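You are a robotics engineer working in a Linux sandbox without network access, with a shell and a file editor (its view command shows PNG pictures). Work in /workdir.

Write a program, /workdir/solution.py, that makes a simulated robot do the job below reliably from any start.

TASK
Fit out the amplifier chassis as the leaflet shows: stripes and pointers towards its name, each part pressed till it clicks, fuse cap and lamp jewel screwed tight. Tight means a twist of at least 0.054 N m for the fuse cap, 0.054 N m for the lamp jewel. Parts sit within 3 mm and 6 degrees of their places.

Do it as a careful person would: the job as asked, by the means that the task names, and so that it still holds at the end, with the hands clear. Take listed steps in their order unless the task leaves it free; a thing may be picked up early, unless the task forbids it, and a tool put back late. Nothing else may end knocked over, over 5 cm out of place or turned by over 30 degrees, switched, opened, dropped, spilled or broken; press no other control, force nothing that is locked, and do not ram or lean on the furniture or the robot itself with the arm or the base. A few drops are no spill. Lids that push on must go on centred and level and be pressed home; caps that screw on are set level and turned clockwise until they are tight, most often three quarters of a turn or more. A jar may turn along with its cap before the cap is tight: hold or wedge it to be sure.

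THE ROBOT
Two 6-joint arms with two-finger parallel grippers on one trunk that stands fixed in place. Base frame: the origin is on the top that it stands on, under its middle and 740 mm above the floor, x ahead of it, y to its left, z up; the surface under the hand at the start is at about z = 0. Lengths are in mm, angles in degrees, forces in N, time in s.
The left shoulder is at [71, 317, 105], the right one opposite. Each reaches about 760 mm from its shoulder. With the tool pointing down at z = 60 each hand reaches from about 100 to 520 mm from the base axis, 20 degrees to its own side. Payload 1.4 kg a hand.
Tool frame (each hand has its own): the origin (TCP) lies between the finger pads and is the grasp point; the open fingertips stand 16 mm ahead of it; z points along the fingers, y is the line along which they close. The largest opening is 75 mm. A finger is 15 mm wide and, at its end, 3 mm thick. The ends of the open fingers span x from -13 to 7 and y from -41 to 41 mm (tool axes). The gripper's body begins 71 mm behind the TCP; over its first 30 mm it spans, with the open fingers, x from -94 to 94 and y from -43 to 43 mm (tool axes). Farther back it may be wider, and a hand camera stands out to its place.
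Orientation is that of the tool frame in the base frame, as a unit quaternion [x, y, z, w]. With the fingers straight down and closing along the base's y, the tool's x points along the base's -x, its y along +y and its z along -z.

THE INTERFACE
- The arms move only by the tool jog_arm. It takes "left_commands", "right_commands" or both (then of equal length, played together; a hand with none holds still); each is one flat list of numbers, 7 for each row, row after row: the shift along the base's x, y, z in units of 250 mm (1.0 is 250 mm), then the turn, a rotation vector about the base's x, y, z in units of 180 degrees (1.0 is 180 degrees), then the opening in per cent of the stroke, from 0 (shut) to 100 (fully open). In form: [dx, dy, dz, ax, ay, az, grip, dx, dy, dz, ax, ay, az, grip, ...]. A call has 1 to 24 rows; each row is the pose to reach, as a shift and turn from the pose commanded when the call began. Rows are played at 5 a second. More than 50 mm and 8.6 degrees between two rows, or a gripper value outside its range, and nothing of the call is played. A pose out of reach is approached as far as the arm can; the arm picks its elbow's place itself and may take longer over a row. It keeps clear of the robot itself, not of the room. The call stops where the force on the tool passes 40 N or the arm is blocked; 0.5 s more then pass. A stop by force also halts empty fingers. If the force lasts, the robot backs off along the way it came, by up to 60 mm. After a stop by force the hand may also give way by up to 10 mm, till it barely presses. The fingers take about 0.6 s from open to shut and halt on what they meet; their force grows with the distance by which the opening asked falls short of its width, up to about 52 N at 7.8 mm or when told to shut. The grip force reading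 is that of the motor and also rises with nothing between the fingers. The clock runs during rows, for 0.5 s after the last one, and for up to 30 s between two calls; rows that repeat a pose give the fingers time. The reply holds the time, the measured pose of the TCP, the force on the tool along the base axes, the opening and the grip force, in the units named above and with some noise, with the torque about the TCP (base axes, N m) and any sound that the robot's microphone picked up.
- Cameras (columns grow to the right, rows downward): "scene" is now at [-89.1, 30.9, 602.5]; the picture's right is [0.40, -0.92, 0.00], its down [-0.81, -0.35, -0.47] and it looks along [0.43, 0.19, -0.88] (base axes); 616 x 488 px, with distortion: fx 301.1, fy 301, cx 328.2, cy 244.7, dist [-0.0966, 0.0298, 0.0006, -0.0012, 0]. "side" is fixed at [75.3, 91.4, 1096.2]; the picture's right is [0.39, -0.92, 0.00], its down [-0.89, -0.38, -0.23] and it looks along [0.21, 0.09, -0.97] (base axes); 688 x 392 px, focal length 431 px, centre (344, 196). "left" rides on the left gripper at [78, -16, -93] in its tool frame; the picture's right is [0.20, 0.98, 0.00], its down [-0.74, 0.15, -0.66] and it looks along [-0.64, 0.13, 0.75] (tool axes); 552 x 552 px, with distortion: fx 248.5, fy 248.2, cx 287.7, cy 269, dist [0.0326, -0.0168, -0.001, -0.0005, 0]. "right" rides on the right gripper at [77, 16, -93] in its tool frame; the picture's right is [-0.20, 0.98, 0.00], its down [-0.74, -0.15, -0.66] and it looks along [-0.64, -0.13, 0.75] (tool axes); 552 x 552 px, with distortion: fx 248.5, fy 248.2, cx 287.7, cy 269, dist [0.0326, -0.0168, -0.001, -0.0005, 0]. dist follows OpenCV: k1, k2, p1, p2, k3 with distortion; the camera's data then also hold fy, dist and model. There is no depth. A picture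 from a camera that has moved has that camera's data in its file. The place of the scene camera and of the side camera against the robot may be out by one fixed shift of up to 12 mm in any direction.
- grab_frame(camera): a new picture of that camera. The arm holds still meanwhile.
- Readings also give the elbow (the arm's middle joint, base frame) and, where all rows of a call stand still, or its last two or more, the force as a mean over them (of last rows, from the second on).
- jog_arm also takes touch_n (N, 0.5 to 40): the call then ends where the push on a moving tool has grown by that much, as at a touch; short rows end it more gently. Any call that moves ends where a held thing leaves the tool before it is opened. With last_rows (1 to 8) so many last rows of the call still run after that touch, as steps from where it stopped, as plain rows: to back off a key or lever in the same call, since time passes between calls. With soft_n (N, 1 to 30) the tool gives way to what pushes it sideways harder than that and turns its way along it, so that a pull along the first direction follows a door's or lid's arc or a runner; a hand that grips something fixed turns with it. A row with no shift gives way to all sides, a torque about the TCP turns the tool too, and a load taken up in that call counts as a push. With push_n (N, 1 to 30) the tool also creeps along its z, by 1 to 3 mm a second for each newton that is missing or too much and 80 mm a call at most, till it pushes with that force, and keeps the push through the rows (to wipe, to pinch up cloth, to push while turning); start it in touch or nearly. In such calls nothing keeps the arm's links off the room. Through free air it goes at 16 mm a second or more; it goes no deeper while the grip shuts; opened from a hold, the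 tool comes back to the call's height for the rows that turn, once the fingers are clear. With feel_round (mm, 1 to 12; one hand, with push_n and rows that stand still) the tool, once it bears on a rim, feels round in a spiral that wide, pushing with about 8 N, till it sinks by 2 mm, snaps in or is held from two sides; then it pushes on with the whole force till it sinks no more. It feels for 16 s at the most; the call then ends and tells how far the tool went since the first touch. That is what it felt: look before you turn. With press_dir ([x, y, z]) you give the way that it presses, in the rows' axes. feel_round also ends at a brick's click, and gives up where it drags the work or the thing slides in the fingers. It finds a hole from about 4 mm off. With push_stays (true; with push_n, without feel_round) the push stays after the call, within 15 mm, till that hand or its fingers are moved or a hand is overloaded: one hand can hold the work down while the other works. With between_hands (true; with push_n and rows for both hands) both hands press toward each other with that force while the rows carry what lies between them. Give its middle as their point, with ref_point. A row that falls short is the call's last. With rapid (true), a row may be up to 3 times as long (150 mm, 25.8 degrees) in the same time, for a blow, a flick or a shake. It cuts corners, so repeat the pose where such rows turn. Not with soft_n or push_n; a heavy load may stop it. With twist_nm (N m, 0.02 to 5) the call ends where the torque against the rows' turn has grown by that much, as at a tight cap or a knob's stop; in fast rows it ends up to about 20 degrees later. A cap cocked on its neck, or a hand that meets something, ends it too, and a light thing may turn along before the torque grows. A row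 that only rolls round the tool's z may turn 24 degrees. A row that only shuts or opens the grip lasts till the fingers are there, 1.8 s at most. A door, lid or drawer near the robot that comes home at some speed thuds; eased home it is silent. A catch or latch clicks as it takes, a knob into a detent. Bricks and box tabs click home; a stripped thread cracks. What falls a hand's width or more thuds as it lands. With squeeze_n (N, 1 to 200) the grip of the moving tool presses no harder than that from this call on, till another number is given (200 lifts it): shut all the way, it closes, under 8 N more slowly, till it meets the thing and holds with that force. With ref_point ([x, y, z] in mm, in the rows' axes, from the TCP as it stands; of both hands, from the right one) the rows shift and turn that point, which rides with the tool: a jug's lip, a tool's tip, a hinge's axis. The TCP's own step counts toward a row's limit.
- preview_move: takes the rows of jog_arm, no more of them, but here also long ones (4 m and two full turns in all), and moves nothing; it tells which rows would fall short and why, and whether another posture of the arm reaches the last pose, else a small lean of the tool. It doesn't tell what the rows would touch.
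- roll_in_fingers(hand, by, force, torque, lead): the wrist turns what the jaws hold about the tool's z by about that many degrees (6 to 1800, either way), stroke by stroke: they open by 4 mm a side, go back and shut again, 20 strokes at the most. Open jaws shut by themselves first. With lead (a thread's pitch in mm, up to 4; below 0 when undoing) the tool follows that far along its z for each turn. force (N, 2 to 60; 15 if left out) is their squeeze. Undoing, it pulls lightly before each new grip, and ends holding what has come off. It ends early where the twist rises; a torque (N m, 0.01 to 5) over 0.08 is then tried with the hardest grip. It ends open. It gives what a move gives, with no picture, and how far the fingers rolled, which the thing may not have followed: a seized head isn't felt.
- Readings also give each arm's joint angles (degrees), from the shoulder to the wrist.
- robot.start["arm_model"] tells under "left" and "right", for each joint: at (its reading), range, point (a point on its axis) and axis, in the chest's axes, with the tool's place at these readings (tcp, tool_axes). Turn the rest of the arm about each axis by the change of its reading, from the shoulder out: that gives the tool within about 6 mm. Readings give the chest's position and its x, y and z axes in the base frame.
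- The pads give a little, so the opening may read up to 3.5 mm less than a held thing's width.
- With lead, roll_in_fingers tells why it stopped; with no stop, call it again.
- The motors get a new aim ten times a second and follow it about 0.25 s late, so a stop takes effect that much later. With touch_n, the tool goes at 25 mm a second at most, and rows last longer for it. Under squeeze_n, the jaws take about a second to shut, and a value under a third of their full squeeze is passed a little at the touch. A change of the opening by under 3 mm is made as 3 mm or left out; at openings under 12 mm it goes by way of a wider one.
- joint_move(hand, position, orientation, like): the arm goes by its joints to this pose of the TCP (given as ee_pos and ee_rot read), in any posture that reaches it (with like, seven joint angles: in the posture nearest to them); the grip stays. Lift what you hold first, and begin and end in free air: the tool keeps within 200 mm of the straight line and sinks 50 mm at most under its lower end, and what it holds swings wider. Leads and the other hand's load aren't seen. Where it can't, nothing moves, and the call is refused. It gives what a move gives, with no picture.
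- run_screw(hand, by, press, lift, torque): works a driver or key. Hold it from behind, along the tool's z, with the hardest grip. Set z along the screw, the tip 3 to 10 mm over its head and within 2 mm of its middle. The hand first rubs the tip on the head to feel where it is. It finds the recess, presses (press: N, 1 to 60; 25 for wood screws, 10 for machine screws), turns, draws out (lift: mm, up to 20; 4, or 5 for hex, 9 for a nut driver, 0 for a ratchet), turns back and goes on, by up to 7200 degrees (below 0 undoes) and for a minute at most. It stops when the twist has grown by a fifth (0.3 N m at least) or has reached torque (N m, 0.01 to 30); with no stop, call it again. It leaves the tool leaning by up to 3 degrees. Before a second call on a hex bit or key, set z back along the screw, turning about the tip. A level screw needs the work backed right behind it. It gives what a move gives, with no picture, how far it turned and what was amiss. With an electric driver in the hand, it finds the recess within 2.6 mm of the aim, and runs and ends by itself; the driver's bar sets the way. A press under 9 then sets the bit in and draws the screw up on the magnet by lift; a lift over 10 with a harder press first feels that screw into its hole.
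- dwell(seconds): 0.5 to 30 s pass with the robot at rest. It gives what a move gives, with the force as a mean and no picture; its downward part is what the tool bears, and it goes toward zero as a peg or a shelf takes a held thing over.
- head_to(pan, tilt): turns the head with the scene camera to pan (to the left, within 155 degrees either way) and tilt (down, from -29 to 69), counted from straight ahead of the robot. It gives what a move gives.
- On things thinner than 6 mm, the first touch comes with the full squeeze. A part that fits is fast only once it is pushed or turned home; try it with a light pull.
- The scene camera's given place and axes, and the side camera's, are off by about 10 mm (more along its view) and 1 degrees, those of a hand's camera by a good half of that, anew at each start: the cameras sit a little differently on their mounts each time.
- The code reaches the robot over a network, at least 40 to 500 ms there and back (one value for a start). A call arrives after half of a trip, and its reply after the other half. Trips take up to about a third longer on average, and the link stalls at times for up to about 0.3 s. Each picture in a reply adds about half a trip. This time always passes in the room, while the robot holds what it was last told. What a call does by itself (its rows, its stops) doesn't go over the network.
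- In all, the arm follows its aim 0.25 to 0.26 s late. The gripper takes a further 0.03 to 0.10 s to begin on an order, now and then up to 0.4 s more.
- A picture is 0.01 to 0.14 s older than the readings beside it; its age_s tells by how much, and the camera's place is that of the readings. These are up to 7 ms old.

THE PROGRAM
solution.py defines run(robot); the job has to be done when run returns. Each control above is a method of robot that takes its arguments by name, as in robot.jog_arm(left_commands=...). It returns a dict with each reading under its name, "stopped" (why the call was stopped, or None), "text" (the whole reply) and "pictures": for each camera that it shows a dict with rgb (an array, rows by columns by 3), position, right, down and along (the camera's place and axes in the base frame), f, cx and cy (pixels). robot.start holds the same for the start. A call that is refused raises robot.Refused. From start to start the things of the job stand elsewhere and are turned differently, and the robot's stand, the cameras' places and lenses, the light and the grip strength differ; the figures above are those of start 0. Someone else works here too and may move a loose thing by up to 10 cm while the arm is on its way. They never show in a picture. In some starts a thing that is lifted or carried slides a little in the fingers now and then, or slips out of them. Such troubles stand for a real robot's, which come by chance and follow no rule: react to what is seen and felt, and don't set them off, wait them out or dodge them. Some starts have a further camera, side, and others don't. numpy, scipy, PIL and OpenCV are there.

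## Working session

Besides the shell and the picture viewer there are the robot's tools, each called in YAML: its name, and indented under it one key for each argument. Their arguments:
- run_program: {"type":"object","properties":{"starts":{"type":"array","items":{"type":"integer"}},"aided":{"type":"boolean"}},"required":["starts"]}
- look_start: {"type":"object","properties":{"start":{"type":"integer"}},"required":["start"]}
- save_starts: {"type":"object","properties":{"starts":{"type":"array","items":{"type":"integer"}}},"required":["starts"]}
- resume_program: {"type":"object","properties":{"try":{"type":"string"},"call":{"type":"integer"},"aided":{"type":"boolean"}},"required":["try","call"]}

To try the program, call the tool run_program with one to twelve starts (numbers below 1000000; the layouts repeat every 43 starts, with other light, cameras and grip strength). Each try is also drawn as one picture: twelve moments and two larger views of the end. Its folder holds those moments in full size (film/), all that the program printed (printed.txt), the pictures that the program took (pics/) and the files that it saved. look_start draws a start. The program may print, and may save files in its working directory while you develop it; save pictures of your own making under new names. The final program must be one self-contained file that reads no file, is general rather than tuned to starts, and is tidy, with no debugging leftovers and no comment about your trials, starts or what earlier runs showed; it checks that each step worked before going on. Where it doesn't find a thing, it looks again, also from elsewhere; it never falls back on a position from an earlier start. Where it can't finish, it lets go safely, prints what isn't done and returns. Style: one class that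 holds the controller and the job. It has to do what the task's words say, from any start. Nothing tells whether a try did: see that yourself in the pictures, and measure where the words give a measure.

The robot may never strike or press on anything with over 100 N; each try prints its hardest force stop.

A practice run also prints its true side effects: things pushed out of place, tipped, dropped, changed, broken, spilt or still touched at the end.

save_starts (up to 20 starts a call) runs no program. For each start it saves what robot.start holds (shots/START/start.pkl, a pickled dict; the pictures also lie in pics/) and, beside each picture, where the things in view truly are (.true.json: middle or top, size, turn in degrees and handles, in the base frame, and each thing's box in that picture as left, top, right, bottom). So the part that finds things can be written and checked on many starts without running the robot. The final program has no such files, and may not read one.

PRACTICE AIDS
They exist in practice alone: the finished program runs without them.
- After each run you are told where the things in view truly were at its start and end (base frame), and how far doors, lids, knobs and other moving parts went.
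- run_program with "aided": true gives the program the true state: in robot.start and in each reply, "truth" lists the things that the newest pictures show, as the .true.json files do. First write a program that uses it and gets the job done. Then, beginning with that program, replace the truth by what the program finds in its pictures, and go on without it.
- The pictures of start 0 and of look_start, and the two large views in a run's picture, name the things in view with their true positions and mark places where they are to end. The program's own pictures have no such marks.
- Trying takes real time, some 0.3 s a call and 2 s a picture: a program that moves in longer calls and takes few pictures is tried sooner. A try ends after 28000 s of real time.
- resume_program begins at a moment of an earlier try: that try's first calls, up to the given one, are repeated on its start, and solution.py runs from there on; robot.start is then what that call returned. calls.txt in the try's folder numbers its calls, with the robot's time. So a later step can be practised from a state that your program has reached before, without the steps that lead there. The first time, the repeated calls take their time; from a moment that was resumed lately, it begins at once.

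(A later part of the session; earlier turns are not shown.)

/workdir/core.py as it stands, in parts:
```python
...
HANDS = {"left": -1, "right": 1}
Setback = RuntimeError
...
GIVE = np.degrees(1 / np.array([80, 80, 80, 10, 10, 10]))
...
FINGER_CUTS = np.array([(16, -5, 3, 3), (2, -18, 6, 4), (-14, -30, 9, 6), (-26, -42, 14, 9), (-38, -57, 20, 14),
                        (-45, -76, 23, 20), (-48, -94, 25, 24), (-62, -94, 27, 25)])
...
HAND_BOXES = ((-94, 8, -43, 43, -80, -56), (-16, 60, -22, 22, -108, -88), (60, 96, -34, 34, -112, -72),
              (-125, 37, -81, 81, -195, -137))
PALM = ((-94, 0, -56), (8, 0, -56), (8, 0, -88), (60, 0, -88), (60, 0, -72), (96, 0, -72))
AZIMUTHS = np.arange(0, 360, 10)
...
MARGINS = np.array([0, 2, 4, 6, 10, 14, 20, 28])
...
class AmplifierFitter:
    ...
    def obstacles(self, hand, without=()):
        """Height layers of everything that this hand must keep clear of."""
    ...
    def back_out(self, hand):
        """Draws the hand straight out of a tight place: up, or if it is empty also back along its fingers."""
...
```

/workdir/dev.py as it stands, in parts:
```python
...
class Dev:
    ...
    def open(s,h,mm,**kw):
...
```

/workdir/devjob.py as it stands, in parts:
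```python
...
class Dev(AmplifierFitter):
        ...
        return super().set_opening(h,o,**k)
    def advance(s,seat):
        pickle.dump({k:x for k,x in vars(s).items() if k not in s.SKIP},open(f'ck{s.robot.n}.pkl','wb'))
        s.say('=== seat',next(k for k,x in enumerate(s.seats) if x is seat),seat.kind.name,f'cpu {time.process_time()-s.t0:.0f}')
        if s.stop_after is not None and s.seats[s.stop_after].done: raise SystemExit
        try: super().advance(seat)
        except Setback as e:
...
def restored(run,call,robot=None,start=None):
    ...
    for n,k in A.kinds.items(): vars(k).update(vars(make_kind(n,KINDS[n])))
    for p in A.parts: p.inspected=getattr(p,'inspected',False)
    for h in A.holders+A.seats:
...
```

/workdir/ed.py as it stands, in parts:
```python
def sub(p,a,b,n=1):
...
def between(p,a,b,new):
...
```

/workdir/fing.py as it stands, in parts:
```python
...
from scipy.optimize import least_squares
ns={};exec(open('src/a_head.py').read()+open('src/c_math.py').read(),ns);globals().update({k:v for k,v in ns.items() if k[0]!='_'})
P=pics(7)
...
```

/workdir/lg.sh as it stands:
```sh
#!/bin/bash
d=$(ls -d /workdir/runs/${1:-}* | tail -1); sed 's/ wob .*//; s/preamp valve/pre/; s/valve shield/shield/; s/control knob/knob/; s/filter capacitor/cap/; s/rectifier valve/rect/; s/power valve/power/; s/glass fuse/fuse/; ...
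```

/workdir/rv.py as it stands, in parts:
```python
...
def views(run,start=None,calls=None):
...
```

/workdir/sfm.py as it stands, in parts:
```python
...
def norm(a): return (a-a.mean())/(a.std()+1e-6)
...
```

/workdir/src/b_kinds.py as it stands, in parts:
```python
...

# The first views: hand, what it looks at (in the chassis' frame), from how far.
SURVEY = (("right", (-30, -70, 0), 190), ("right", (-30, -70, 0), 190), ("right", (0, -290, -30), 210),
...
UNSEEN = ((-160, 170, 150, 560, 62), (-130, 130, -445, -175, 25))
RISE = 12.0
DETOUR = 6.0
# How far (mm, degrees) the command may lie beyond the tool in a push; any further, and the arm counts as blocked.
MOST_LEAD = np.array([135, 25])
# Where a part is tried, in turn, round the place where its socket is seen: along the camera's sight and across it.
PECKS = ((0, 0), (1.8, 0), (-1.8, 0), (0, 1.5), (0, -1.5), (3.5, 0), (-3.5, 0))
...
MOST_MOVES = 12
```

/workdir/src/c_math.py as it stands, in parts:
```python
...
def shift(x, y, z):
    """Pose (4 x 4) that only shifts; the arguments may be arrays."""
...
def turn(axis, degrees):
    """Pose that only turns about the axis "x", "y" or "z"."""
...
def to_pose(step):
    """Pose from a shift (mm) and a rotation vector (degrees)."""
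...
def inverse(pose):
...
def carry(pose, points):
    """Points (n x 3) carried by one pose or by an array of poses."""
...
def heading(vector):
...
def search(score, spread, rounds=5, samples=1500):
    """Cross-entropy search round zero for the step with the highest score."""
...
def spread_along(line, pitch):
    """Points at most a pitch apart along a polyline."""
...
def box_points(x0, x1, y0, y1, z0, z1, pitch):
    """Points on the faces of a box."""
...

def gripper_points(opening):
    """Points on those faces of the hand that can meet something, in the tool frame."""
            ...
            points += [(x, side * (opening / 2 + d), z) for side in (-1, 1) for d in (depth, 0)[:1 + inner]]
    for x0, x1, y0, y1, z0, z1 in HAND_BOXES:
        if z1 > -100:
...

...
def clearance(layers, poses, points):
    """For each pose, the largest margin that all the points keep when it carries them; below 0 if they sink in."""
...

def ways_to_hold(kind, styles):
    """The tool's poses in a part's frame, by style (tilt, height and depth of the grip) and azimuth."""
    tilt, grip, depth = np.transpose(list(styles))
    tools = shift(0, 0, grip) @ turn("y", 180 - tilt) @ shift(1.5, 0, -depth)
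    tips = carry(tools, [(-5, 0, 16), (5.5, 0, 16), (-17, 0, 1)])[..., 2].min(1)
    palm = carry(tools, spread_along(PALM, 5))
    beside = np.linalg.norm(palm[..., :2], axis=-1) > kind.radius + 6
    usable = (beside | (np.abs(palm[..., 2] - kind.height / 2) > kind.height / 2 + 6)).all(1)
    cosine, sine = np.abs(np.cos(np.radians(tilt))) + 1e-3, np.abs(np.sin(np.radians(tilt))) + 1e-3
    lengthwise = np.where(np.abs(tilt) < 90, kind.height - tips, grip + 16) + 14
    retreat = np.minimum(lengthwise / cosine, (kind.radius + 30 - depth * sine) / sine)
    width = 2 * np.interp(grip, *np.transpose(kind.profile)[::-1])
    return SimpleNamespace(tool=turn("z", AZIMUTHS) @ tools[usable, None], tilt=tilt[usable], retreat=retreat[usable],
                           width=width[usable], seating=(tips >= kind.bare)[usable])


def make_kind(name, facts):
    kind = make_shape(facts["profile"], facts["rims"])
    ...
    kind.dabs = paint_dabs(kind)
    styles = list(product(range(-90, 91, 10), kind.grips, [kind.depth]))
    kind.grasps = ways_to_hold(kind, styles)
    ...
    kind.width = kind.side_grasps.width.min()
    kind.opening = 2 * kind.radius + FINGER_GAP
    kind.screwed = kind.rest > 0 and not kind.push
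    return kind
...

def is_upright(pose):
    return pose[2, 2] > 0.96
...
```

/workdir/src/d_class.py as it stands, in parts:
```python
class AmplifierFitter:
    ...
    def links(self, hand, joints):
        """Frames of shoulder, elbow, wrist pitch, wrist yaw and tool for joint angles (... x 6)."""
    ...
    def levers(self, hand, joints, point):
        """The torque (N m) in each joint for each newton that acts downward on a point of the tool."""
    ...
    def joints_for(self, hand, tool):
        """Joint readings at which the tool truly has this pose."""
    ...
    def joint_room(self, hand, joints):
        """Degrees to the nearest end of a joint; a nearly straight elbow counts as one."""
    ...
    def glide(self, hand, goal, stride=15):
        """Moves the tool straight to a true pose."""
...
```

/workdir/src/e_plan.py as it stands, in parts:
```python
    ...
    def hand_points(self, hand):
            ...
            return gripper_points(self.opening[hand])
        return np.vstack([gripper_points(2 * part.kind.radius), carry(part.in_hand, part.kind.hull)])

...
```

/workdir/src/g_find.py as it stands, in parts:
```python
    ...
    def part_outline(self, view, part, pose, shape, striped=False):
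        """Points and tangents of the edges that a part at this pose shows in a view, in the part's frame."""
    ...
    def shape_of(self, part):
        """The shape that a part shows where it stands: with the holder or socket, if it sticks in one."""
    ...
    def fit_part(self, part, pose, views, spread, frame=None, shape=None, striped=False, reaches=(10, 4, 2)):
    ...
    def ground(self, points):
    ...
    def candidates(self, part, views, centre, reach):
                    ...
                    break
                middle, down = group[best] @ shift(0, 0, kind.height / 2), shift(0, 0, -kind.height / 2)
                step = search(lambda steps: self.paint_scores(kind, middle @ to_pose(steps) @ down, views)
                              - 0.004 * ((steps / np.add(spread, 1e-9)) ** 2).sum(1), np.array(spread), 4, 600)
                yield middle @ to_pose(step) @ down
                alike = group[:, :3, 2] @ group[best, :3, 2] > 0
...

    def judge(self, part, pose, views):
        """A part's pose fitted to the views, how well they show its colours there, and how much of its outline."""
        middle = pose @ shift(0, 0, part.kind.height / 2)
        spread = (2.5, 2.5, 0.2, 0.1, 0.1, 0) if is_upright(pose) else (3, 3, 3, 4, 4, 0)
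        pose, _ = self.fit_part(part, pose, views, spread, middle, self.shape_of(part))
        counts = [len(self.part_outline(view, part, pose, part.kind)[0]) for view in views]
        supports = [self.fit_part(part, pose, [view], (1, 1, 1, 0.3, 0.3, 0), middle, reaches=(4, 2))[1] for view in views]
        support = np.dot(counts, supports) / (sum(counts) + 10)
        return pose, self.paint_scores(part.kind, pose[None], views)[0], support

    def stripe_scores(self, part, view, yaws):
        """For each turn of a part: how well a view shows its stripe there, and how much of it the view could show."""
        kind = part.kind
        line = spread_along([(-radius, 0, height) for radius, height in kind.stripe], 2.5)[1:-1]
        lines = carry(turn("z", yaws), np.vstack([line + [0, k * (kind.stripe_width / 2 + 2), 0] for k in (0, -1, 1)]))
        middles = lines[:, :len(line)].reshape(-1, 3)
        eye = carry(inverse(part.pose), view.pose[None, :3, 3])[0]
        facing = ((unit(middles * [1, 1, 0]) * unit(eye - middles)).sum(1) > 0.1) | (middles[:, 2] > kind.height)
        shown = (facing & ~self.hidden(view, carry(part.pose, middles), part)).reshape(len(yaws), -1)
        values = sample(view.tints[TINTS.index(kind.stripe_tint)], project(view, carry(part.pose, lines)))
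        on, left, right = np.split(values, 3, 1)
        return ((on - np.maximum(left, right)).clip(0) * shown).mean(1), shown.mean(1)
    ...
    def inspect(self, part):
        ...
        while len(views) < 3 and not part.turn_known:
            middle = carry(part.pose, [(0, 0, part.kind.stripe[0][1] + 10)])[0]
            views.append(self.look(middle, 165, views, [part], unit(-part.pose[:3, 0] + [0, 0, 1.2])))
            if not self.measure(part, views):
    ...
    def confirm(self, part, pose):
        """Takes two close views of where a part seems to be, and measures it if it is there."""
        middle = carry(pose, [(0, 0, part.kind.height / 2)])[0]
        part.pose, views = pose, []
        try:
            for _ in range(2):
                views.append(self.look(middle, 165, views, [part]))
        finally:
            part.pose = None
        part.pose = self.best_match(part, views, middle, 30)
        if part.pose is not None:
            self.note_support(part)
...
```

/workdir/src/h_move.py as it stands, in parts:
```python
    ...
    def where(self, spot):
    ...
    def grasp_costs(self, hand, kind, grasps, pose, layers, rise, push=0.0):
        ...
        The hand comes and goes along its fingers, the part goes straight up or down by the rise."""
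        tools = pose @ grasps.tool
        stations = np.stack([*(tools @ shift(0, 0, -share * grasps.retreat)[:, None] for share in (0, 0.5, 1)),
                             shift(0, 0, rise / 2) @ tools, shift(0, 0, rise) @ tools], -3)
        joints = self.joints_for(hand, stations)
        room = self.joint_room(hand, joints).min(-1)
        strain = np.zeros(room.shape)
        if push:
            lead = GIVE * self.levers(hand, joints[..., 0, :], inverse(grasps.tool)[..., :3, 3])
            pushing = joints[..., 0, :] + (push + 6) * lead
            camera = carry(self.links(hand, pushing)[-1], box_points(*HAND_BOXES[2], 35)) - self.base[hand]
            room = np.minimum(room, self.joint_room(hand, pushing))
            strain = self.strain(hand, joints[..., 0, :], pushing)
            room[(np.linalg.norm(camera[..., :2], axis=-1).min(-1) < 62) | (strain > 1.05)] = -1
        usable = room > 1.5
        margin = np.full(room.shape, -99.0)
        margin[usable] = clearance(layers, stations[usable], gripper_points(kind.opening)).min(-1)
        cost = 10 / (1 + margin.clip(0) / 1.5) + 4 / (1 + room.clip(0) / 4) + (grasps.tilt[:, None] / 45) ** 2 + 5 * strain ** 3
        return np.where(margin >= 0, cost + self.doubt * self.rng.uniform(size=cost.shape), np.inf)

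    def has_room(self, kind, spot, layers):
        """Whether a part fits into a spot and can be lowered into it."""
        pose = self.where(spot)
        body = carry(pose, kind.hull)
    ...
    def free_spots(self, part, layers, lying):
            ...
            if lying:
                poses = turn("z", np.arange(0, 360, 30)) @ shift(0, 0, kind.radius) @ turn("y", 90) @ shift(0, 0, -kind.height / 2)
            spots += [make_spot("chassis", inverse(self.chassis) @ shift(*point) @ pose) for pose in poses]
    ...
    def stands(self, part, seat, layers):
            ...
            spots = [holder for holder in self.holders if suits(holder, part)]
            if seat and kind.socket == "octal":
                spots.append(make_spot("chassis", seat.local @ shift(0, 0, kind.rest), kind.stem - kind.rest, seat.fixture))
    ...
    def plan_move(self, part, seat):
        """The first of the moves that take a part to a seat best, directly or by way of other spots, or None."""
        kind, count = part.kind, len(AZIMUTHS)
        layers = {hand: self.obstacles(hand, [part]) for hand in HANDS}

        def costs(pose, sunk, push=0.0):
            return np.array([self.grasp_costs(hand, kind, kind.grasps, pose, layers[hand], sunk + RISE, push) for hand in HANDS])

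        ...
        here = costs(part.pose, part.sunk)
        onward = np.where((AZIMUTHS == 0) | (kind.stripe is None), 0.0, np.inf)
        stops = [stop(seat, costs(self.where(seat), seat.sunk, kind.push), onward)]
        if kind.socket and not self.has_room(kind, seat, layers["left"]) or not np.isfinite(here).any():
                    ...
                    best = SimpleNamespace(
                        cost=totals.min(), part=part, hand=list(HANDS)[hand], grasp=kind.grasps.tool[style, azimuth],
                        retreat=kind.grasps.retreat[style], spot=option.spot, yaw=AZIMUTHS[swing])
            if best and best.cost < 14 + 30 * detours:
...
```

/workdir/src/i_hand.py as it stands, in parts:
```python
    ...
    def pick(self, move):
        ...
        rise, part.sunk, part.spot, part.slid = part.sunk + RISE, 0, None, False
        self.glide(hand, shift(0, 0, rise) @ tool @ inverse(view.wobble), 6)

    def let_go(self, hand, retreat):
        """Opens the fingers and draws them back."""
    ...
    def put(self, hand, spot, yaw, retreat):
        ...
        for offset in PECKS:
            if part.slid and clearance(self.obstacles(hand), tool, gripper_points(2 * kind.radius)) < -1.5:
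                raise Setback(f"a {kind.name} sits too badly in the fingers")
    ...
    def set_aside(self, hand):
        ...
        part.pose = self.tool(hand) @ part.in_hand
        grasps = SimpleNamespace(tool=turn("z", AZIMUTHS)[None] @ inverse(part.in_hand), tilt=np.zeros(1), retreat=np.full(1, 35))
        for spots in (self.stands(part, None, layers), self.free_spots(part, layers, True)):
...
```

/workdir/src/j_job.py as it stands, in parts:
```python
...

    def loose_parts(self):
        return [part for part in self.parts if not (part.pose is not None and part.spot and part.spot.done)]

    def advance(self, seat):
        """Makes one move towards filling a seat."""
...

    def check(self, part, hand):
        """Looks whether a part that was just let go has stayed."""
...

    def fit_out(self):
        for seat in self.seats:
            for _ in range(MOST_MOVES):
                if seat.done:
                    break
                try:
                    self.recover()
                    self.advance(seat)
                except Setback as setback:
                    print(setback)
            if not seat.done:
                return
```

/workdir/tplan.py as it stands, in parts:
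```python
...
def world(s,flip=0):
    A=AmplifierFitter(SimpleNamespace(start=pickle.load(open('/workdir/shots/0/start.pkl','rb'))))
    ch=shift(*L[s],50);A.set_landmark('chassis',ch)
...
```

```bash
cd /workdir && cat > /tmp/e3.py <<'E'
import sys; sys.path.insert(0,'/workdir')
from ed import *
c='src/c_math.py'
between(c,'def ways_to_hold','def make_kind','''def ways_to_hold(kind, styles):
    """The tool's poses in a part's frame, by style (tilt, height and depth of the grip, lowest fingertip) and azimuth."""
    tilt, grip, depth, bare = np.transpose(styles)
    tools = shift(0, 0, grip) @ turn("y", 180 - tilt) @ shift(1.5, 0, -depth)
    tips = carry(tools, [(-5, 0, 16), (5.5, 0, 16), (-17, 0, 1)])[..., 2].min(1)
    palm = carry(tools, spread_along(PALM, 5))
    beside = np.linalg.norm(palm[..., :2], axis=-1) > kind.radius + 6
    usable = (tips >= bare) & (beside | (np.abs(palm[..., 2] - kind.height / 2) > kind.height / 2 + 6)).all(1)
    cosine, sine = np.abs(np.cos(np.radians(tilt))) + 1e-3, np.abs(np.sin(np.radians(tilt))) + 1e-3
    lengthwise = np.where(np.abs(tilt) < 90, kind.height - tips, grip + 16) + 14
    retreat = np.minimum(lengthwise / cosine, (kind.radius + 30 - depth * sine) / sine)
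    return SimpleNamespace(tool=turn("z", AZIMUTHS) @ tools[usable, None], retreat=retreat[usable], tilt=tilt[usable],
                           cost=(np.minimum(np.abs(tilt), 70)[usable] / 45) ** 2 + (depth[usable] > kind.depth))


''')
between(c,'    styles = list(product','    kind.opening','''    styles = list(product(range(-90, 91, 10), kind.grips, [kind.depth], [kind.bare]))
    kind.grasps = ways_to_hold(kind, styles)
    styles += product([*range(-130, -40, 10), *range(50, 131, 10)], kind.side_grips, [max(9, 14 - kind.radius)], [-99])
    kind.side_grasps = ways_to_hold(kind, styles)
    radii, heights = np.transpose(kind.profile)
    kind.width = 2 * np.interp(kind.grips + kind.side_grips, heights, radii).min()
''')
sub(c,'''    kind.screwed =''','''    kind.hand = np.vstack([gripper_points(kind.opening), finger_points(kind.width)])
    kind.screwed =''')
between(c,'def gripper_points','    for x0, x1, y0','''def finger_points(opening):
    """Points on those faces of the fingers that can meet something, in the tool frame."""
    points = []
    for z, far, near_depth, far_depth in spread_along(FINGER_CUTS, 14):
        for share in np.linspace(0, 1, int((7 - far) / 17) + 2):
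            x, depth = 7 + share * (far - 7), near_depth + share * (far_depth - near_depth)
            inner = share in (0, 1)
            points += [(x, side * (opening / 2 + d), z) for side in (-1, 1) for d in (depth, 0)[:1 + inner]]
    return points


def gripper_points(opening):
    """Points on those faces of the hand that can meet something, in the tool frame."""
    points = finger_points(opening)
''')
h='src/h_move.py'
between(h,'        tools = pose @ grasps.tool\n','    def has_room','''        tools = pose @ grasps.tool
        costs = np.full(tools.shape[:2], np.inf)
        near = (tools[..., 2, 2] < 0.2) & (carry(tools, kind.hand[::7])[..., 2].min(-1) > 0)
        near[near] = self.joint_room(hand, self.joints_for(hand, tools[near])) > 1.5
        tools, style = tools[near], np.nonzero(near)[0]
        stations = np.stack([*(tools @ shift(0, 0, -share * grasps.retreat[style]) for share in (0, 0.5, 1)),
                             shift(0, 0, rise / 2) @ tools, shift(0, 0, rise) @ tools], 1)
        joints = self.joints_for(hand, stations)
        room, strain = self.joint_room(hand, joints).min(1), 0
        if push:
            pushing = joints[:, 0] + (push + 6) * GIVE * self.levers(hand, joints[:, 0], inverse(grasps.tool[near])[:, :3, 3])
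            camera = carry(self.links(hand, pushing)[-1], box_points(*HAND_BOXES[2], 35)) - self.base[hand]
            room, strain = np.minimum(room, self.joint_room(hand, pushing)), self.strain(hand, joints[:, 0], pushing)
            room[(np.linalg.norm(camera[..., :2], axis=-1).min(1) < 62) | (strain > 1.05)] = -1
        margin = np.where(room > 1.5, MARGINS[-1], -99.0)
        for k, points in enumerate([kind.hand, *[gripper_points(kind.opening)] * 2, kind.hand, kind.hand]):
            margin[margin >= 0] = np.minimum(margin[margin >= 0], clearance(layers, stations[margin >= 0, k], points))
        cost = 10 / (1 + margin.clip(0) / 1.5) + 4 / (1 + room.clip(0) / 4) + grasps.cost[style] + 5 * strain ** 3
        costs[near] = np.where(margin >= 0, cost + self.doubt * self.rng.uniform(size=len(cost)), np.inf)
        return costs

''')
sub(h,'''        kind, count = part.kind, len(AZIMUTHS)
''','''        kind, count = part.kind, len(AZIMUTHS)
        ways = kind.grasps if is_upright(part.pose) else kind.side_grasps
''')
sub(h,'self.grasp_costs(hand, kind, kind.grasps, pose, layers[hand]','self.grasp_costs(hand, kind, ways, pose, layers[hand]')
sub(h,'''grasp=kind.grasps.tool[style, azimuth],
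                        retreat=kind.grasps.retreat[style]''','''grasp=ways.tool[style, azimuth],
                        retreat=ways.retreat[style]''')
open('/workdir/'+h,'a').write('''
    def choose_move(self, seats):
        """The best next move towards filling one of these seats, or None."""
        moves = []
        for part in sorted(self.loose_parts(), key=lambda part: not is_upright(part.pose)):
            seat = next((seat for seat in seats if seat.kind is part.kind), None)
            if seat and (is_upright(part.pose) or not moves):
                moves += filter(None, [self.plan_move(part, seat)])
        return min(moves, key=lambda move: move.cost, default=None)
''')
sub('src/e_plan.py','gripper_points(2 * part.kind.radius)','gripper_points(self.reply[hand + "_opening"])')
sub('src/i_hand.py','tilt=np.zeros(1), retreat','cost=np.zeros(1), retreat')
sub('src/i_hand.py','gripper_points(2 * kind.radius)','gripper_points(self.reply[hand + "_opening"])')
sub('src/j_job.py','''    def loose_parts(self):''','''    def steps(self):
        """The seats by the leaflet's steps; within a step their order is free."""
        return [[seat for seat in self.seats if seat.kind.name in names] for names in LEAFLET]

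    def loose_parts(self):''')
sub('src/b_kinds.py','# The first views:','''LEAFLET = (("filter capacitor",), ("power valve", "rectifier valve"), ("preamp valve",), ("valve shield",),
           ("glass fuse",), ("lamp jewel", "fuse cap"), ("control knob",))
# The first views:''')
E
python3 /tmp/e3.py; python3 build.py; export OMP_NUM_THREADS=1 OPENBLAS_NUM_THREADS=1; time python3 tplan.py 17 0 24 3 12; time timeout 500 python3 tplan.py 5
```

```text
(0, 0) (340, 200) 8s val:r c16 t10 h52->up(-160,-210)
(24, 0) (290, 100) 9s val:r c17 t20 h51->up(-40,-100) | val:r c17 t20 h51->up(-40,-100)
(3, 0) (290, 250) 6s 
(12, 0) (340, 200) 8s val:r c16 t10 h52->up(-160,-210)
(1, 0) (340, 250) 2s rec:l c39 t90 h24->ly(-80,480) | rec:l c19 t60 h87->up(0,230)
(1, 1) (340, 250) 1s rec:l c27 t70 h67->up(0,108) | rec:l c15 t20 h62->up(0,230)
(2, 0) (340, 250) 2s rec:l c39 t90 h24->ly(-80,480) | rec:l c19 t60 h87->up(0,230)
(2, 1) (340, 250) 1s rec:l c29 t70 h67->up(0,108) | rec:l c15 t20 h62->up(0,230)
(4, 0) (340, 200) 2s rec:l c39 t90 h24->ly(-80,480) | rec:l c19 t50 h91->up(77,230)
(4, 1) (340, 200) 1s rec:l c28 t70 h67->up(0,108)
(5, 0) (340, 200) 4s fil:l c47 t90 h26->ly(-82,480) | fil:l c20 t60 h69->up(0,390) | rec:l c38 t100 h81->ly(-60,480) | rec:l c19 t50 h91->up(77,230)
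(5, 1) (340, 200) 3s fil:l c39 t90 h68->ly(-72,480) | fil:l c20 t60 h69->up(0,390) | rec:l c24 t70 h88->up(0,108)
(6, 0) (340, 0) 3s rec:l c39 t110 h21->ly(-10,260) | rec:l c21 t60 h87->up(77,390)
(6, 1) (340, 0) 1s rec:l c32 t60 h31->up(0,108)
(7, 0) (290, 100) 4s fil:l c50 t110 h23->ly(-158,480) | fil:l c24 t70 h68->up(72,31) | fil:l c14 t20 h63->up(0,230)
(7, 1) (290, 100) 3s fil:l c39 t90 h68->ly(53,461) | fil:l c20 t60 h69->up(0,390)
(8, 0) (340, 200) 4s fil:l c55 t110 h23->ly(-87,461) | fil:l c21 t60 h69->up(0,230) | pow:l c41 t100 h69->ly(10,457) | pow:l c22 t60 h63->up(0,390)
(8, 1) (340, 200) 5s fil:l c39 t90 h68->ly(-82,480) | fil:l c20 t60 h69->up(0,230) | pow:l c39 t60 h32->ly(36,480) | pow:l c19 t50 h79->up(77,230)
(9, 0) (290, 150) 0s STUCK filter capacitor
(9, 1) (290, 150) 0s STUCK filter capacitor
(10, 0) (340, 300) 4s pow:l c40 t80 h26->ly(-43,370) | pow:l c22 t60 h78->up(0,40) | pow:l c14 t20 h69->up(0,230) | rec:l c38 t90 h26->ly(40,310) | rec:l c21 t50 h70->up(77,230)
(11, 0) (340, 250) 3s fil:l c40 t90 h64->ly(-72,480) | fil:l c20 t60 h69->up(0,230) | rec:l c23 t70 h88->up(0,108)
(11, 1) (340, 250) 2s fil:l c32 t60 h72->up(77,390) | rec:l c23 t70 h88->up(0,108)
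(13, 0) (340, 100) 3s rec:l c38 t90 h82->ly(-60,480) | rec:l c19 t50 h91->up(77,230)
(13, 1) (340, 100) 1s rec:l c24 t70 h88->up(0,108)
(14, 0) (340, 150) 0s STUCK filter capacitor
(14, 1) (340, 150) 0s STUCK filter capacitor
(15, 0) (340, 0) 1s rec:l c25 t90 h82->up(0,108)
(16, 0) (290, 200) 2s pow:l c19 t50 h79->up(77,230) | rec:l c41 t80 h84->up(0,390)
(18, 0) (340, 200) 3s rec:l c38 t120 h78->ly(-163,535) | rec:l c20 t60 h66->up(0,390)
(18, 1) (340, 200) 1s rec:l c19 t50 h91->up(77,230)
(20, 0) (340, 0) 2s pow:l c36 t70 h76->up(0,40) | pow:l c15 t20 h69->up(0,390) | rec:l c36 t90 h62->up(0,108)
(20, 1) (340, 0) 2s pow:l c36 t70 h76->up(0,40) | pow:l c15 t20 h69->up(0,390) | rec:l c31 t60 h31->up(0,108)
(21, 0) (290, 200) 3s fil:l c47 t110 h23->ly(-82,480) | fil:l c20 t60 h69->up(0,230)
(21, 1) (290, 200) 3s fil:l c35 t90 h68->ly(28,310) | fil:l c21 t50 h71->up(0,390)
(22, 0) (340, 250) 2s rec:l c39 t100 h81->ly(-70,480) | rec:l c19 t60 h87->up(0,230)
(22, 1) (340, 250) 2s rec:l c24 t70 h88->up(0,108) | rec:l c15 t20 h62->up(0,230)
(23, 0) (340, 200) 0s STUCK filter capacitor
(23, 1) (340, 200) 0s STUCK filter capacitor
(26, 0) (340, 150) 4s pow:l c37 t100 h69->ly(10,457) | pow:l c20 t60 h75->up(77,230) | rec:l c39 t90 h24->ly(-80,480) | rec:l c19 t50 h91->up(77,230)
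(26, 1) (340, 150) 2s pow:l c34 t70 h76->up(0,40) | rec:l c25 t70 h67->up(0,108)
(27, 0) (340, 200) 3s pow:l c41 t110 h68->ly(-53,390) | pow:l c22 t70 h74->up(0,390)
(27, 1) (340, 200) 3s pow:l c37 t60 h32->ly(36,480) | pow:l c19 t50 h79->up(77,230)
(28, 0) (340, 150) 3s pow:l c34 t70 h76->up(0,40) | rec:l c34 t80 h28->ly(-30,510) | rec:l c19 t50 h91->up(77,230)
(29, 0) (290, 150) 3s rec:l c39 t90 h24->ly(-70,480) | rec:l c19 t60 h87->up(0,390)
(29, 1) (290, 150) 1s rec:l c24 t70 h88->up(77,390)
(31, 0) (340, 0) 1s rec:l c29 t90 h62->up(0,108)
(31, 1) (340, 0) 1s rec:l c27 t50 h32->up(0,108)
(32, 0) (340, 0) 2s fil:l c20 t50 h73->up(77,390) | rec:l c27 t50 h32->up(0,108)
(33, 0) (340, 200) 0s STUCK filter capacitor
(33, 1) (340, 200) 3s fil:l c45 t60 h72->ly(-62,480) | fil:l c20 t60 h69->up(0,230)
(34, 0) (340, 250) 4s fil:l c42 t80 h42->ly(-32,480) | fil:l c21 t60 h69->up(0,230) | rec:l c38 t60 h31->ly(20,510) | rec:l c20 t60 h87->up(0,230)
(35, 0) (290, 150) 0s STUCK filter capacitor
(35, 1) (290, 150) 0s STUCK filter capacitor
(36, 0) (340, 250) 0s STUCK filter capacitor
(36, 1) (340, 250) 3s fil:l c40 t80 h69->ly(28,310) | fil:l c23 t50 h71->up(0,230)
(37, 0) (290, 200) 2s rec:l c33 t80 h84->up(0,390)
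(37, 1) (290, 200) 2s rec:l c25 t70 h88->up(0,108) | rec:l c15 t20 h62->up(0,230)
(39, 0) (340, 200) 3s rec:l c40 t90 h82->ly(-0,480) | rec:l c21 t60 h87->up(0,390) | rec:l c14 t20 h62->up(0,230)
(39, 1) (340, 200) 2s rec:l c24 t70 h88->up(0,108) | rec:l c14 t20 h62->up(0,230)
(40, 0) (340, 200) 2s rec:l c37 t90 h24->ly(-80,480) | rec:l c19 t50 h91->up(77,230)
(40, 1) (340, 200) 1s rec:l c27 t70 h67->up(0,108)
(41, 0) (340, 150) 2s rec:l c37 t100 h81->ly(153,455) | rec:l c20 t60 h87->up(0,390)
(41, 1) (340, 150) 1s rec:l c25 t70 h88->up(0,108)
(42, 0) (340, 100) 5s fil:l c39 t120 h60->ly(-47,461) | fil:l c20 t60 h69->up(0,390) | pow:l c46 t110 h68->ly(-40,457) | pow:l c20 t60 h75->up(0,390) | rec:l c26 t70 h65->up(0,108)
real	0m16.665s
user	0m29.311s
sys	0m1.126s

real	1m7.126s
user	2m4.250s
sys	0m4.331s
```

```bash
cd /workdir && cat > /tmp/e4.py <<'E'
import sys; sys.path.insert(0,'/workdir')
from ed import *
c='src/c_math.py'
sub(c,'kind.side_grips, [max(9, 14 - kind.radius)], [-99])','kind.side_grips, SIDE_DEPTHS, [-99])')
sub(c,'(depth[usable] > kind.depth))','(depth[usable] - kind.depth).clip(0) ** 3 / 400)')
sub('src/b_kinds.py','RISE = 12.0\n','''RISE = 12.0
# How far ahead of the TCP a part may be held that is taken from the side.
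SIDE_DEPTHS = (7, 11.5)
''')
sub(c,'''    kind.screwed =''','''    tilts = turn("y", np.arange(80, 101)) @ shift(0, 0, -kind.height / 2)
    lowest = carry(tilts, kind.cloud)[..., 2].min(1)
    kind.lying = shift(0, 0, -lowest.max()) @ tilts[lowest.argmax()]
    kind.screwed =''')
sub(c,'''def is_upright(pose):''','''def middle(part):
    return carry(part.pose, [(0, 0, part.kind.height / 2)])[0]


def is_upright(pose):''')
h='src/h_move.py'
sub(h,'turn("z", np.arange(0, 360, 30)) @ shift(0, 0, kind.radius) @ turn("y", 90) @ shift(0, 0, -kind.height / 2)','turn("z", np.arange(0, 360, 30)) @ kind.lying')
sub(h,'if seat and kind.socket == "octal":','if seat and seat.final and kind.socket == "octal":')
sub(h,'''np.where((AZIMUTHS == 0) | (kind.stripe is None), 0.0, np.inf)
        stops = [stop(seat, costs(self.where(seat), seat.sunk, kind.push), onward)]''','''np.where((AZIMUTHS == 0) | (kind.stripe is None or not seat.final), 0.0, np.inf)
        stops = [stop(seat, costs(self.where(seat), seat.sunk, kind.push * seat.final), onward)]''')
between(h,'    def choose_move',None,'''    def choose_move(self, seats):
        """The best next move towards filling one of these seats, or None."""
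        moves, wanted = [], []
        for part in sorted(self.loose_parts(), key=lambda part: not is_upright(part.pose)):
            seat = next((seat for seat in seats if seat.kind is part.kind), None)
            if seat and (is_upright(part.pose) or not moves):
                wanted.append(part)
                moves += filter(None, [self.plan_move(part, seat)])
        move = min(moves, key=lambda move: move.cost, default=None)
        if move is None or move.cost > AWKWARD:
            return self.make_room(move.part if move else wanted[0], move is None) or move
        return move

    def make_room(self, blocked, desperate):
        """A move that takes a neighbour out of the way of a part, or None."""
        def effort(without):
            return min(self.grasp_costs(hand, blocked.kind, blocked.kind.side_grasps, blocked.pose,
                                        self.obstacles(hand, without), RISE).min() for hand in HANDS)

        gap = lambda point: np.linalg.norm((point - middle(blocked))[:2])
        neighbours = [part for part in self.loose_parts() if part is not blocked and gap(middle(part)) < 140]
        efforts, now = [effort([blocked, part]) for part in neighbours], effort([blocked])
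        for k in np.lexsort(([gap(middle(part)) for part in neighbours], efforts)):
            if desperate or efforts[k] < now - 3:
                part = neighbours[k]
                spots = self.stands(part, None, self.obstacles("left", [part]))
                moves = [self.plan_move(part, spot) for spot in spots if gap(self.where(spot)[:3, 3]) > 140]
                if any(moves):
                    return min(filter(None, moves), key=lambda move: move.cost)
''')
sub('src/b_kinds.py','DETOUR = 6.0\n','''DETOUR = 6.0
# The cost of a move from which on it pays to take a neighbour out of the way first.
AWKWARD = 40.0
''')
g='src/g_find.py'
import re
s=open('/workdir/'+g).read()
s=s.replace('''                middle, down = group[best] @ shift(0, 0, kind.height / 2), shift(0, 0, -kind.height / 2)
                step = search(lambda steps: self.paint_scores(kind, middle @ to_pose(steps) @ down, views)''','''                frame, down = group[best] @ shift(0, 0, kind.height / 2), shift(0, 0, -kind.height / 2)
                step = search(lambda steps: self.paint_scores(kind, frame @ to_pose(steps) @ down, views)''').replace('yield middle @ to_pose(step) @ down','yield frame @ to_pose(step) @ down')
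open('/workdir/'+g,'w').write(s)
between(g,'    def judge(self','    def stripe_scores','''    def judge(self, part, pose, views):
        """A part's pose fitted to the views, how well they show its colours there, and how much of its outline."""
        kind = part.kind
        level = lambda pose: shift(*carry(pose, [(0, 0, kind.height / 2)])[0]) @ turn("z", heading(pose[:3, 2]))
        if is_upright(pose):
            pose, _ = self.fit_part(part, pose, views, (2.5, 2.5, 0.2, 0.1, 0.1, 0), level(pose), self.shape_of(part))
        else:
            if len(views) > 1:
                pose, free = self.fit_part(part, pose, views, (3, 3, 3, 0, 4, 4), level(pose))
                flat = level(pose)
                flat[2, 3] = self.ground(flat[None, :3, 3])[0]
                if np.linalg.norm(carry(flat @ kind.lying, kind.hull) - carry(pose, kind.hull), axis=1)[kind.hull[:, 0] == 0].max() < 8:
                    flat, support = self.fit_part(part, flat @ kind.lying, views, (3, 3, 0.2, 0, 0.2, 4), level(pose))
                    pose = flat if support > free - 0.05 else pose
            pose, _ = self.fit_part(part, pose, views, (3, 3, 0.2, 0, 0.2, 4), level(pose))
        counts = [len(self.part_outline(view, part, pose, kind)[0]) for view in views]
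        supports = [self.fit_part(part, pose, [view], (1, 1, 1, 0.3, 0.3, 0.3), level(pose), reaches=(4, 2))[1] for view in views]
        support = np.dot(counts, supports) / (sum(counts) + 10)
        return pose, self.paint_scores(kind, pose[None], views)[0], support

''')
sub(g,'''                if np.linalg.norm(carry(flat @ kind.lying, kind.hull) - carry(pose, kind.hull), axis=1)[kind.hull[:, 0] == 0].max() < 8:
''','''                ends = [(0, 0, 0), (0, 0, kind.height)]
                if np.abs(carry(flat @ kind.lying, ends) - carry(pose, ends)).max() < 8:
''')
sub(g,'''            middle = carry(part.pose, [(0, 0, part.kind.stripe[0][1] + 10)])[0]
            views.append(self.look(middle, 165,''','''            stripe = carry(part.pose, [(0, 0, part.kind.stripe[0][1] + 10)])[0]
            views.append(self.look(stripe, 165,''')
sub(g,'''        middle = carry(pose, [(0, 0, part.kind.height / 2)])[0]
        part.pose, views = pose, []
        try:
            for _ in range(2):
                views.append(self.look(middle, 165, views, [part]))
        finally:
            part.pose = None
        part.pose = self.best_match(part, views, middle, 30)''','''        part.pose, views = pose, []
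        centre = middle(part)
        try:
            for _ in range(2):
                views.append(self.look(centre, 165, views, [part]))
        finally:
            part.pose = None
        part.pose = self.best_match(part, views, centre, 30)''')
sub('src/i_hand.py','''        self.glide(hand, shift(0, 0, rise) @ tool @ inverse(view.wobble), 6)
''','''        self.glide(hand, shift(0, 0, rise) @ tool @ inverse(view.wobble), 6)
        self.back_out(hand)
''')
j='src/j_job.py'
between(j,'    def advance(self','    def check(self','''    def advance(self, seats):
        """Makes one move towards filling one of these seats."""
        for part in self.loose_parts():
            if part.pose is None:
                self.locate(part)
        for part in self.loose_parts():
            if any(part.kind is seat.kind for seat in seats) and is_upright(part.pose):
                if part.spot and part.spot.final and part.kind.screwed:
                    return self.screw(part)
                if part.kind.stripe and not part.inspected:
                    part.inspected = True
                    self.inspect(part)
        move = self.choose_move(seats)
        if move is None:
            raise Setback(f"no hand can bring a {seats[0].kind.name} to its place")
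        self.pick(move)
        self.put(move.hand, move.spot, move.yaw, move.retreat)
        self.check(move.part, move.hand)

''')
between(j,'    def fit_out(self',None,'''    def fit_out(self):
        for step in self.steps():
            for _ in range(MOST_MOVES * len(step)):
                seats = [seat for seat in step if not seat.done]
                if seats:
                    try:
                        self.recover()
                        self.advance(seats)
                        self.doubt /= 2
                    except Setback as setback:
                        print(setback)
                        self.doubt = min(self.doubt + 1.5, 8)
            if not all(seat.done for seat in step):
                return
''')
sub('devjob.py','''    def advance(s,seat):
''','''    def advance(s,seats):
        seat=seats[0]
''')
sub('devjob.py','try: super().advance(seat)','try: super().advance(seats)')
sub('devjob.py',"    for p in A.parts: p.inspected","    A.doubt=getattr(A,'doubt',0)\n    for p in A.parts: p.inspected")
E
python3 /tmp/e4.py; python3 build.py; grep -n "middle" src/g_find.py src/f_see.py src/d_class.py | head -20; export OMP_NUM_THREADS=1 OPENBLAS_NUM_THREADS=1; python3 -c "
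from vis import *
for k in KS.values(): print(k.name,np.degrees(np.arccos(k.lying[2,2])).round(),carry(k.lying,[(0,0,k.height/2)]),k.side_grasps.tool.shape,len(k.hand))"; time timeout 500 python3 tplan.py 5 5 7 8 9 14 21 23 33 34 35 36 42 10 16
```

```text
src/g_find.py:106:            middles = carry(group, [(0, 0, kind.height / 2)])[:, 0]
src/g_find.py:116:                scores[alike & (np.linalg.norm(middles - middles[best], axis=1) < kind.height / 2 + 5)] = -1
src/g_find.py:144:        middles = lines[:, :len(line)].reshape(-1, 3)
src/g_find.py:146:        facing = ((unit(middles * [1, 1, 0]) * unit(eye - middles)).sum(1) > 0.1) | (middles[:, 2] > kind.height)
src/g_find.py:147:        shown = (facing & ~self.hidden(view, carry(part.pose, middles), part)).reshape(len(yaws), -1)
src/g_find.py:255:        centre = middle(part)
src/d_class.py:93:        middle = self.base[hand] + [300, 0, 0]
src/d_class.py:94:        return shift(*middle + calibration[16:19]) @ lean @ shift(*-middle)
filter capacitor 90.0 [[ 0.   0.  16.4]] (201, 36, 4, 4) 582
power valve 91.0 [[ 0.    0.   15.74]] (181, 36, 4, 4) 582
rectifier valve 86.0 [[ 0.    0.   18.64]] (122, 36, 4, 4) 582
preamp valve 90.0 [[ 0.   0.  10.6]] (146, 36, 4, 4) 582
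valve shield 90.0 [[ 0.   0.  12.8]] (146, 36, 4, 4) 582
glass fuse 90.0 [[0.  0.  2.9]] (76, 36, 4, 4) 582
lamp jewel 90.0 [[ 0.   0.  10.6]] (42, 36, 4, 4) 582
fuse cap 90.0 [[ 0.   0.  11.1]] (47, 36, 4, 4) 582
control knob 100.0 [[ 0.    0.   12.26]] (42, 36, 4, 4) 582
(5, 0) (340, 200) 6s fil:l c52 t90 h26->ly(-82,480) | fil:l c20 t60 h68->up(0,390) | rec:l c36 t90 h82->ly(-61,480) | rec:l c18 t50 h87->up(0,230)
(5, 1) (340, 200) 4s fil:l c40 t90 h68->ly(-72,480) | fil:l c20 t60 h68->up(0,390) | rec:l c23 t70 h88->up(0,108)
(7, 0) (290, 100) 8s rec:l c3 t20 h62->up(0,230) | fil:l c45 t90 h26->ly(-82,480) | fil:l c19 t50 h72->up(77,390)
(7, 1) (290, 100) 4s fil:l c40 t90 h68->ly(53,461) | fil:l c20 t60 h68->up(0,390)
(8, 0) (340, 200) 10s rec:l c3 t20 h62->up(0,230) | fil:l c47 t90 h26->ly(-82,480) | fil:l c20 t60 h68->up(0,390) | pow:l c43 t100 h69->ly(10,457) | pow:l c22 t60 h50->up(0,40)
(8, 1) (340, 200) 7s fil:l c40 t90 h68->ly(-82,480) | fil:l c20 t60 h68->up(0,230) | pow:l c42 t60 h31->ly(36,480) | pow:l c21 t50 h78->up(77,230)
(9, 0) (290, 150) 3s rec:l c3 t20 h62->up(0,230) | fil:l c38 t70 h69->up(72,31)
(9, 1) (290, 150) 2s fil:l c36 t60 h73->up(72,31)
(14, 0) (340, 150) 5s rec:l c3 t20 h62->up(0,230) | fil:l c40 t90 h50->ly(13,461) | fil:l c20 t60 h68->up(0,390)
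(14, 1) (340, 150) 5s rec:l c3 t20 h62->up(0,230) | fil:l c40 t90 h28->ly(-42,480) | fil:l c20 t50 h72->up(77,390)
(21, 0) (290, 200) 4s fil:l c46 t100 h24->ly(-82,480) | fil:l c20 t60 h68->up(0,230)
(21, 1) (290, 200) 4s fil:l c40 t90 h68->ly(-82,480) | fil:l c20 t60 h68->up(0,230)
(23, 0) (340, 200) 5s rec:l c3 t20 h62->up(0,230) | fil:l c41 t90 h64->ly(-62,480) | fil:l c20 t60 h68->up(0,390)
(23, 1) (340, 200) 2s fil:l c42 t50 h75->up(0,390)
(33, 0) (340, 200) 5s rec:l c3 t20 h62->up(0,230) | fil:l c40 t90 h64->ly(-62,480) | fil:l c20 t60 h68->up(0,390)
(33, 1) (340, 200) 4s fil:l c44 t60 h73->ly(-62,480) | fil:l c20 t60 h68->up(0,230)
(34, 0) (340, 250) 4s fil:l c45 t90 h40->ly(-32,480) | fil:l c21 t60 h68->up(0,230) | rec:l c38 t70 h89->up(0,108)
(35, 0) (290, 150) 4s rec:l c3 t20 h62->up(0,230) | fil:l c40 t90 h38->ly(-32,480) | fil:l c19 t50 h72->up(77,390)
(35, 1) (290, 150) 5s rec:l c3 t20 h62->up(0,230) | fil:l c36 t60 h59->up(77,390)
(36, 0) (340, 250) 5s rec:l c3 t30 h62->up(0,230) | fil:l c42 t90 h64->ly(-72,480) | fil:l c20 t60 h68->up(0,390)
(36, 1) (340, 250) 4s fil:l c44 t60 h73->ly(-62,480) | fil:l c20 t60 h68->up(0,230)
(42, 0) (340, 100) 7s fil:l c39 t120 h61->ly(-47,461) | fil:l c20 t60 h68->up(0,390) | pow:l c47 t100 h69->ly(-40,457) | pow:l c20 t60 h74->up(0,390) | rec:l c26 t70 h64->up(0,108)
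(10, 0) (340, 300) 5s pow:l c40 t90 h58->ly(-44,350) | pow:l c21 t50 h66->up(0,40) | pow:l c14 t20 h69->up(0,230) | rec:l c38 t90 h24->ly(-81,480) | rec:l c19 t50 h87->up(0,230)
(16, 0) (290, 200) 2s pow:l c20 t50 h78->up(77,230) | rec:l c34 t80 h85->up(0,390)
real	0m58.098s
user	1m49.109s
sys	0m3.965s
```

```bash
cd /workdir && for s in 3 24; do ./lg.sh 029_start$s | sed -n '/=== seat 11/,/=== seat 12/p' | cut -c1-150; done; ./lg.sh 029_start3 | grep -E -B3 -A1 "SETB" | cut -c1-170; ./lg.sh 029_start3 | grep stroke | cut -c1-50 | awk '{$2="";print}' | tr '\n' ' '
```

```text
 414 1009s === seat 11 fuse cpu 41
 414 1009s plan fuse [-77.3 -229.8 -44.9] left cost 7 tilt 0 az 20 h 39 yaw 0 final 0.1s
 414 1009s PICK left fuse at [-77.3 -229.8 -44.9] yaw -0.1 | err [-0.3 0.2 0.1] T 0 tilt 0 foot -45
 419 1028s settle [1 -0.5 0.5] [-0.5 1.5 1.1] [-0.1 0.1 -0.6] q [55.5 13.1 102.4 63.1 92.3 74.4]
 420 1028s m True 0.26 0.24 fuse at [-76.6 -229.7 -45] yaw -0.1 | err [0.4 0.3 0] T 0 tilt 0 foot -45 marks 7
 423 1034s m True 0.66 0.23 fuse at [-76.6 -229.7 -45] yaw -0.1 | err [0.4 0.3 0] T 0 tilt 0 foot -45 marks 3
 427 1044s m True 0.60 0.26 fuse at [-76.5 -229.8 -45] yaw -0.1 | err [0.5 0.2 0] T 0 tilt 0 foot -45 marks 3
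 429 1049s opening 5.1
 429 1049s PUT [-4 -83 0] yaw 0
 432 1056s held fuse at [-3.8 -82.2 32.6] yaw 0 | err [0.3 0.7 -0.4] T 1 tilt 0 foot 33 sup 0.31 0.42 apart 2.6 marks 9
 435 1062s held fuse at [-3.9 -82.3 23.7] yaw 0.4 tilt 0.3 | err [0.1 0.8 -0.3] T 1 tilt 0 foot 24 sup 0.28 0.34 apart 0.6 marks 9
 438 1072s lower [0.7 -0.1 -0.6] F [-0.7 0.2 4]
 442 1077s m True 0.28 0.23 fuse at [-3.6 -82.9 0] yaw 0 | err [0.4 0.1 0] T 1 tilt 0 foot 0 marks 8
 443 1080s === seat 12 jewel cpu 43
 422 901s === seat 11 fuse cpu 45
 422 901s plan fuse [-76.7 -229.8 -44.6] right cost 7.2 tilt 10 az -60 h 39 yaw 0 final 0.1s
 422 901s PICK right fuse at [-76.7 -229.8 -44.6] yaw 0 tilt 0
 427 913s m True 0.24 0.28 fuse at [-76.9 -230 -45] yaw 0 | err [0.1 0 0] T 0 tilt 0 foot -45 marks 0
 430 918s m True 0.50 0.36 fuse at [-76.9 -230.1 -45] yaw 0 | err [0.1 -0.1 0] T 0 tilt 0 foot -45 marks 0
 434 927s m True 0.54 0.35 fuse at [-76.8 -230.1 -45] yaw 0 | err [0.2 -0.1 0] T 0 tilt 0 foot -45 marks 0
 436 931s opening 5.3
 436 931s PUT [-4 -83 0] yaw 0
 439 938s held fuse at [-4.2 -83.4 32.9] yaw 0 tilt 0.3 | err [-0.2 -0.4 -0.1] T 1 tilt 0 foot 33 sup 0.42 0.36 apart 1.9 marks 6
 442 943s held fuse at [-6 -82.4 25.3] yaw 0.4 | err [0 -0.4 0.3] T 1 tilt 0 foot 25 sup 0.41 0.46 apart 0.5 marks 6
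 445 953s lower [-0.1 0.9 0.5] F [0 -0.3 1.8]
 449 957s m True 0.55 0.30 fuse at [-4 -83.5 0] yaw 0 | err [0 -1.5 0] T 1 tilt 0 foot 0 marks 6
 450 959s === seat 12 jewel cpu 47
 86 206s plan cap [-0.9 230.5 -42.8] left cost 12.3 tilt 20 az 10 h 63 yaw 0 via [0 230.4 -43] 0.4s
 86 206s PICK left cap at [-0.9 230.5 -42.8] yaw -20.9 | err [-0.9 0.5 0.2] T 10 tilt 0 foot -43
 90 216s m True 0.75 0.57 cap at [0.3 230.1 -43.2] yaw 9.8 | err [0.3 0.1 -0.2] T 10 tilt 0 foot -43 known marks 4
 90 216s SETBACK a cap stands otherwise than it seemed
 90 216s === seat 1 cap cpu 18
--
 443 1080s plan jewel [-77.5 -389.6 -44.7] left cost 10.4 tilt 0 az 40 h 18 yaw 270 final 0.1s
 443 1080s PICK left jewel at [-77.5 -389.6 -44.7] yaw -0.1 tilt 0
 447 1089s m False 0.05 0.05 jewel at [-77.5 -389.6 -44.7] yaw -0.1 marks 0
 448 1092s SETBACK a jewel is not where it was
 448 1092s === seat 12 jewel cpu 43
--
 795 1945s opening 19.4
 795 1945s PUT [-70 -124 0] yaw 0
 798 1953s held knob at [-70.9 -122.9 26.5] yaw -135.7 | err [0.1 1.1 2.5] T 4 tilt 0 foot 24 sup 0.37 0.51 apart 3.5 marks 4
 798 1953s SETBACK the stripe of a knob does not show
 798 1953s PUT [-40 -220 -45] yaw 200
500  stroke [] z [-22.8 -131.2 48.8] open 33 515  stroke [2 0 6 0 2] z [-16.6 -126.2 22] 525  stroke [0 2 3 1 5] z [-16.2 -126.3 21.7 535  stroke [5 3 2 0 3] z [-16.4 -126.4 20.9 545  stroke [4 2 3 2 3] z [-16.3 -127.2 19.9 555  stroke [3 2 -1 1 2] z [-16.3 -126.5 20] 565  stroke [-2 5 2 -3 5] z [-16.6 -127.1 19 575  stroke [25 15 26 34 12] z [-15.5 -131 1 585  stroke [31 12 28 34 13] z [-15.5 -130.6 617  stroke [] z [-5.2 -82.9 65.2] open 34.6 630  stroke [2 3 4 -1] z [-2.6 -81.8 34.6] o 639  stroke [2 5 1 5] z [-2.2 -81.9 34.3] op 648  stroke [1 2 2 8] z [-2.6 -82 33.9] open 657  stroke [2 6 3 2] z [-2.4 -82.2 33.4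] op 667  stroke [1 -2 4 1] z [-2.4 -82.1 32.9] o 676  stroke [-1 3 2 5] z [-2.4 -82 32.4] ope 686  stroke [3 3 5 1] z [-2.9 -81.9 33.1] op 695  stroke [3 7 3 1] z [-2.7 -82 32.6] open 706  stroke [1 4 4 14] z [-2.3 -81.4 31.6] o 715  stroke [28 9 26 22] z [-3.3 -82.1 30.9] 
```

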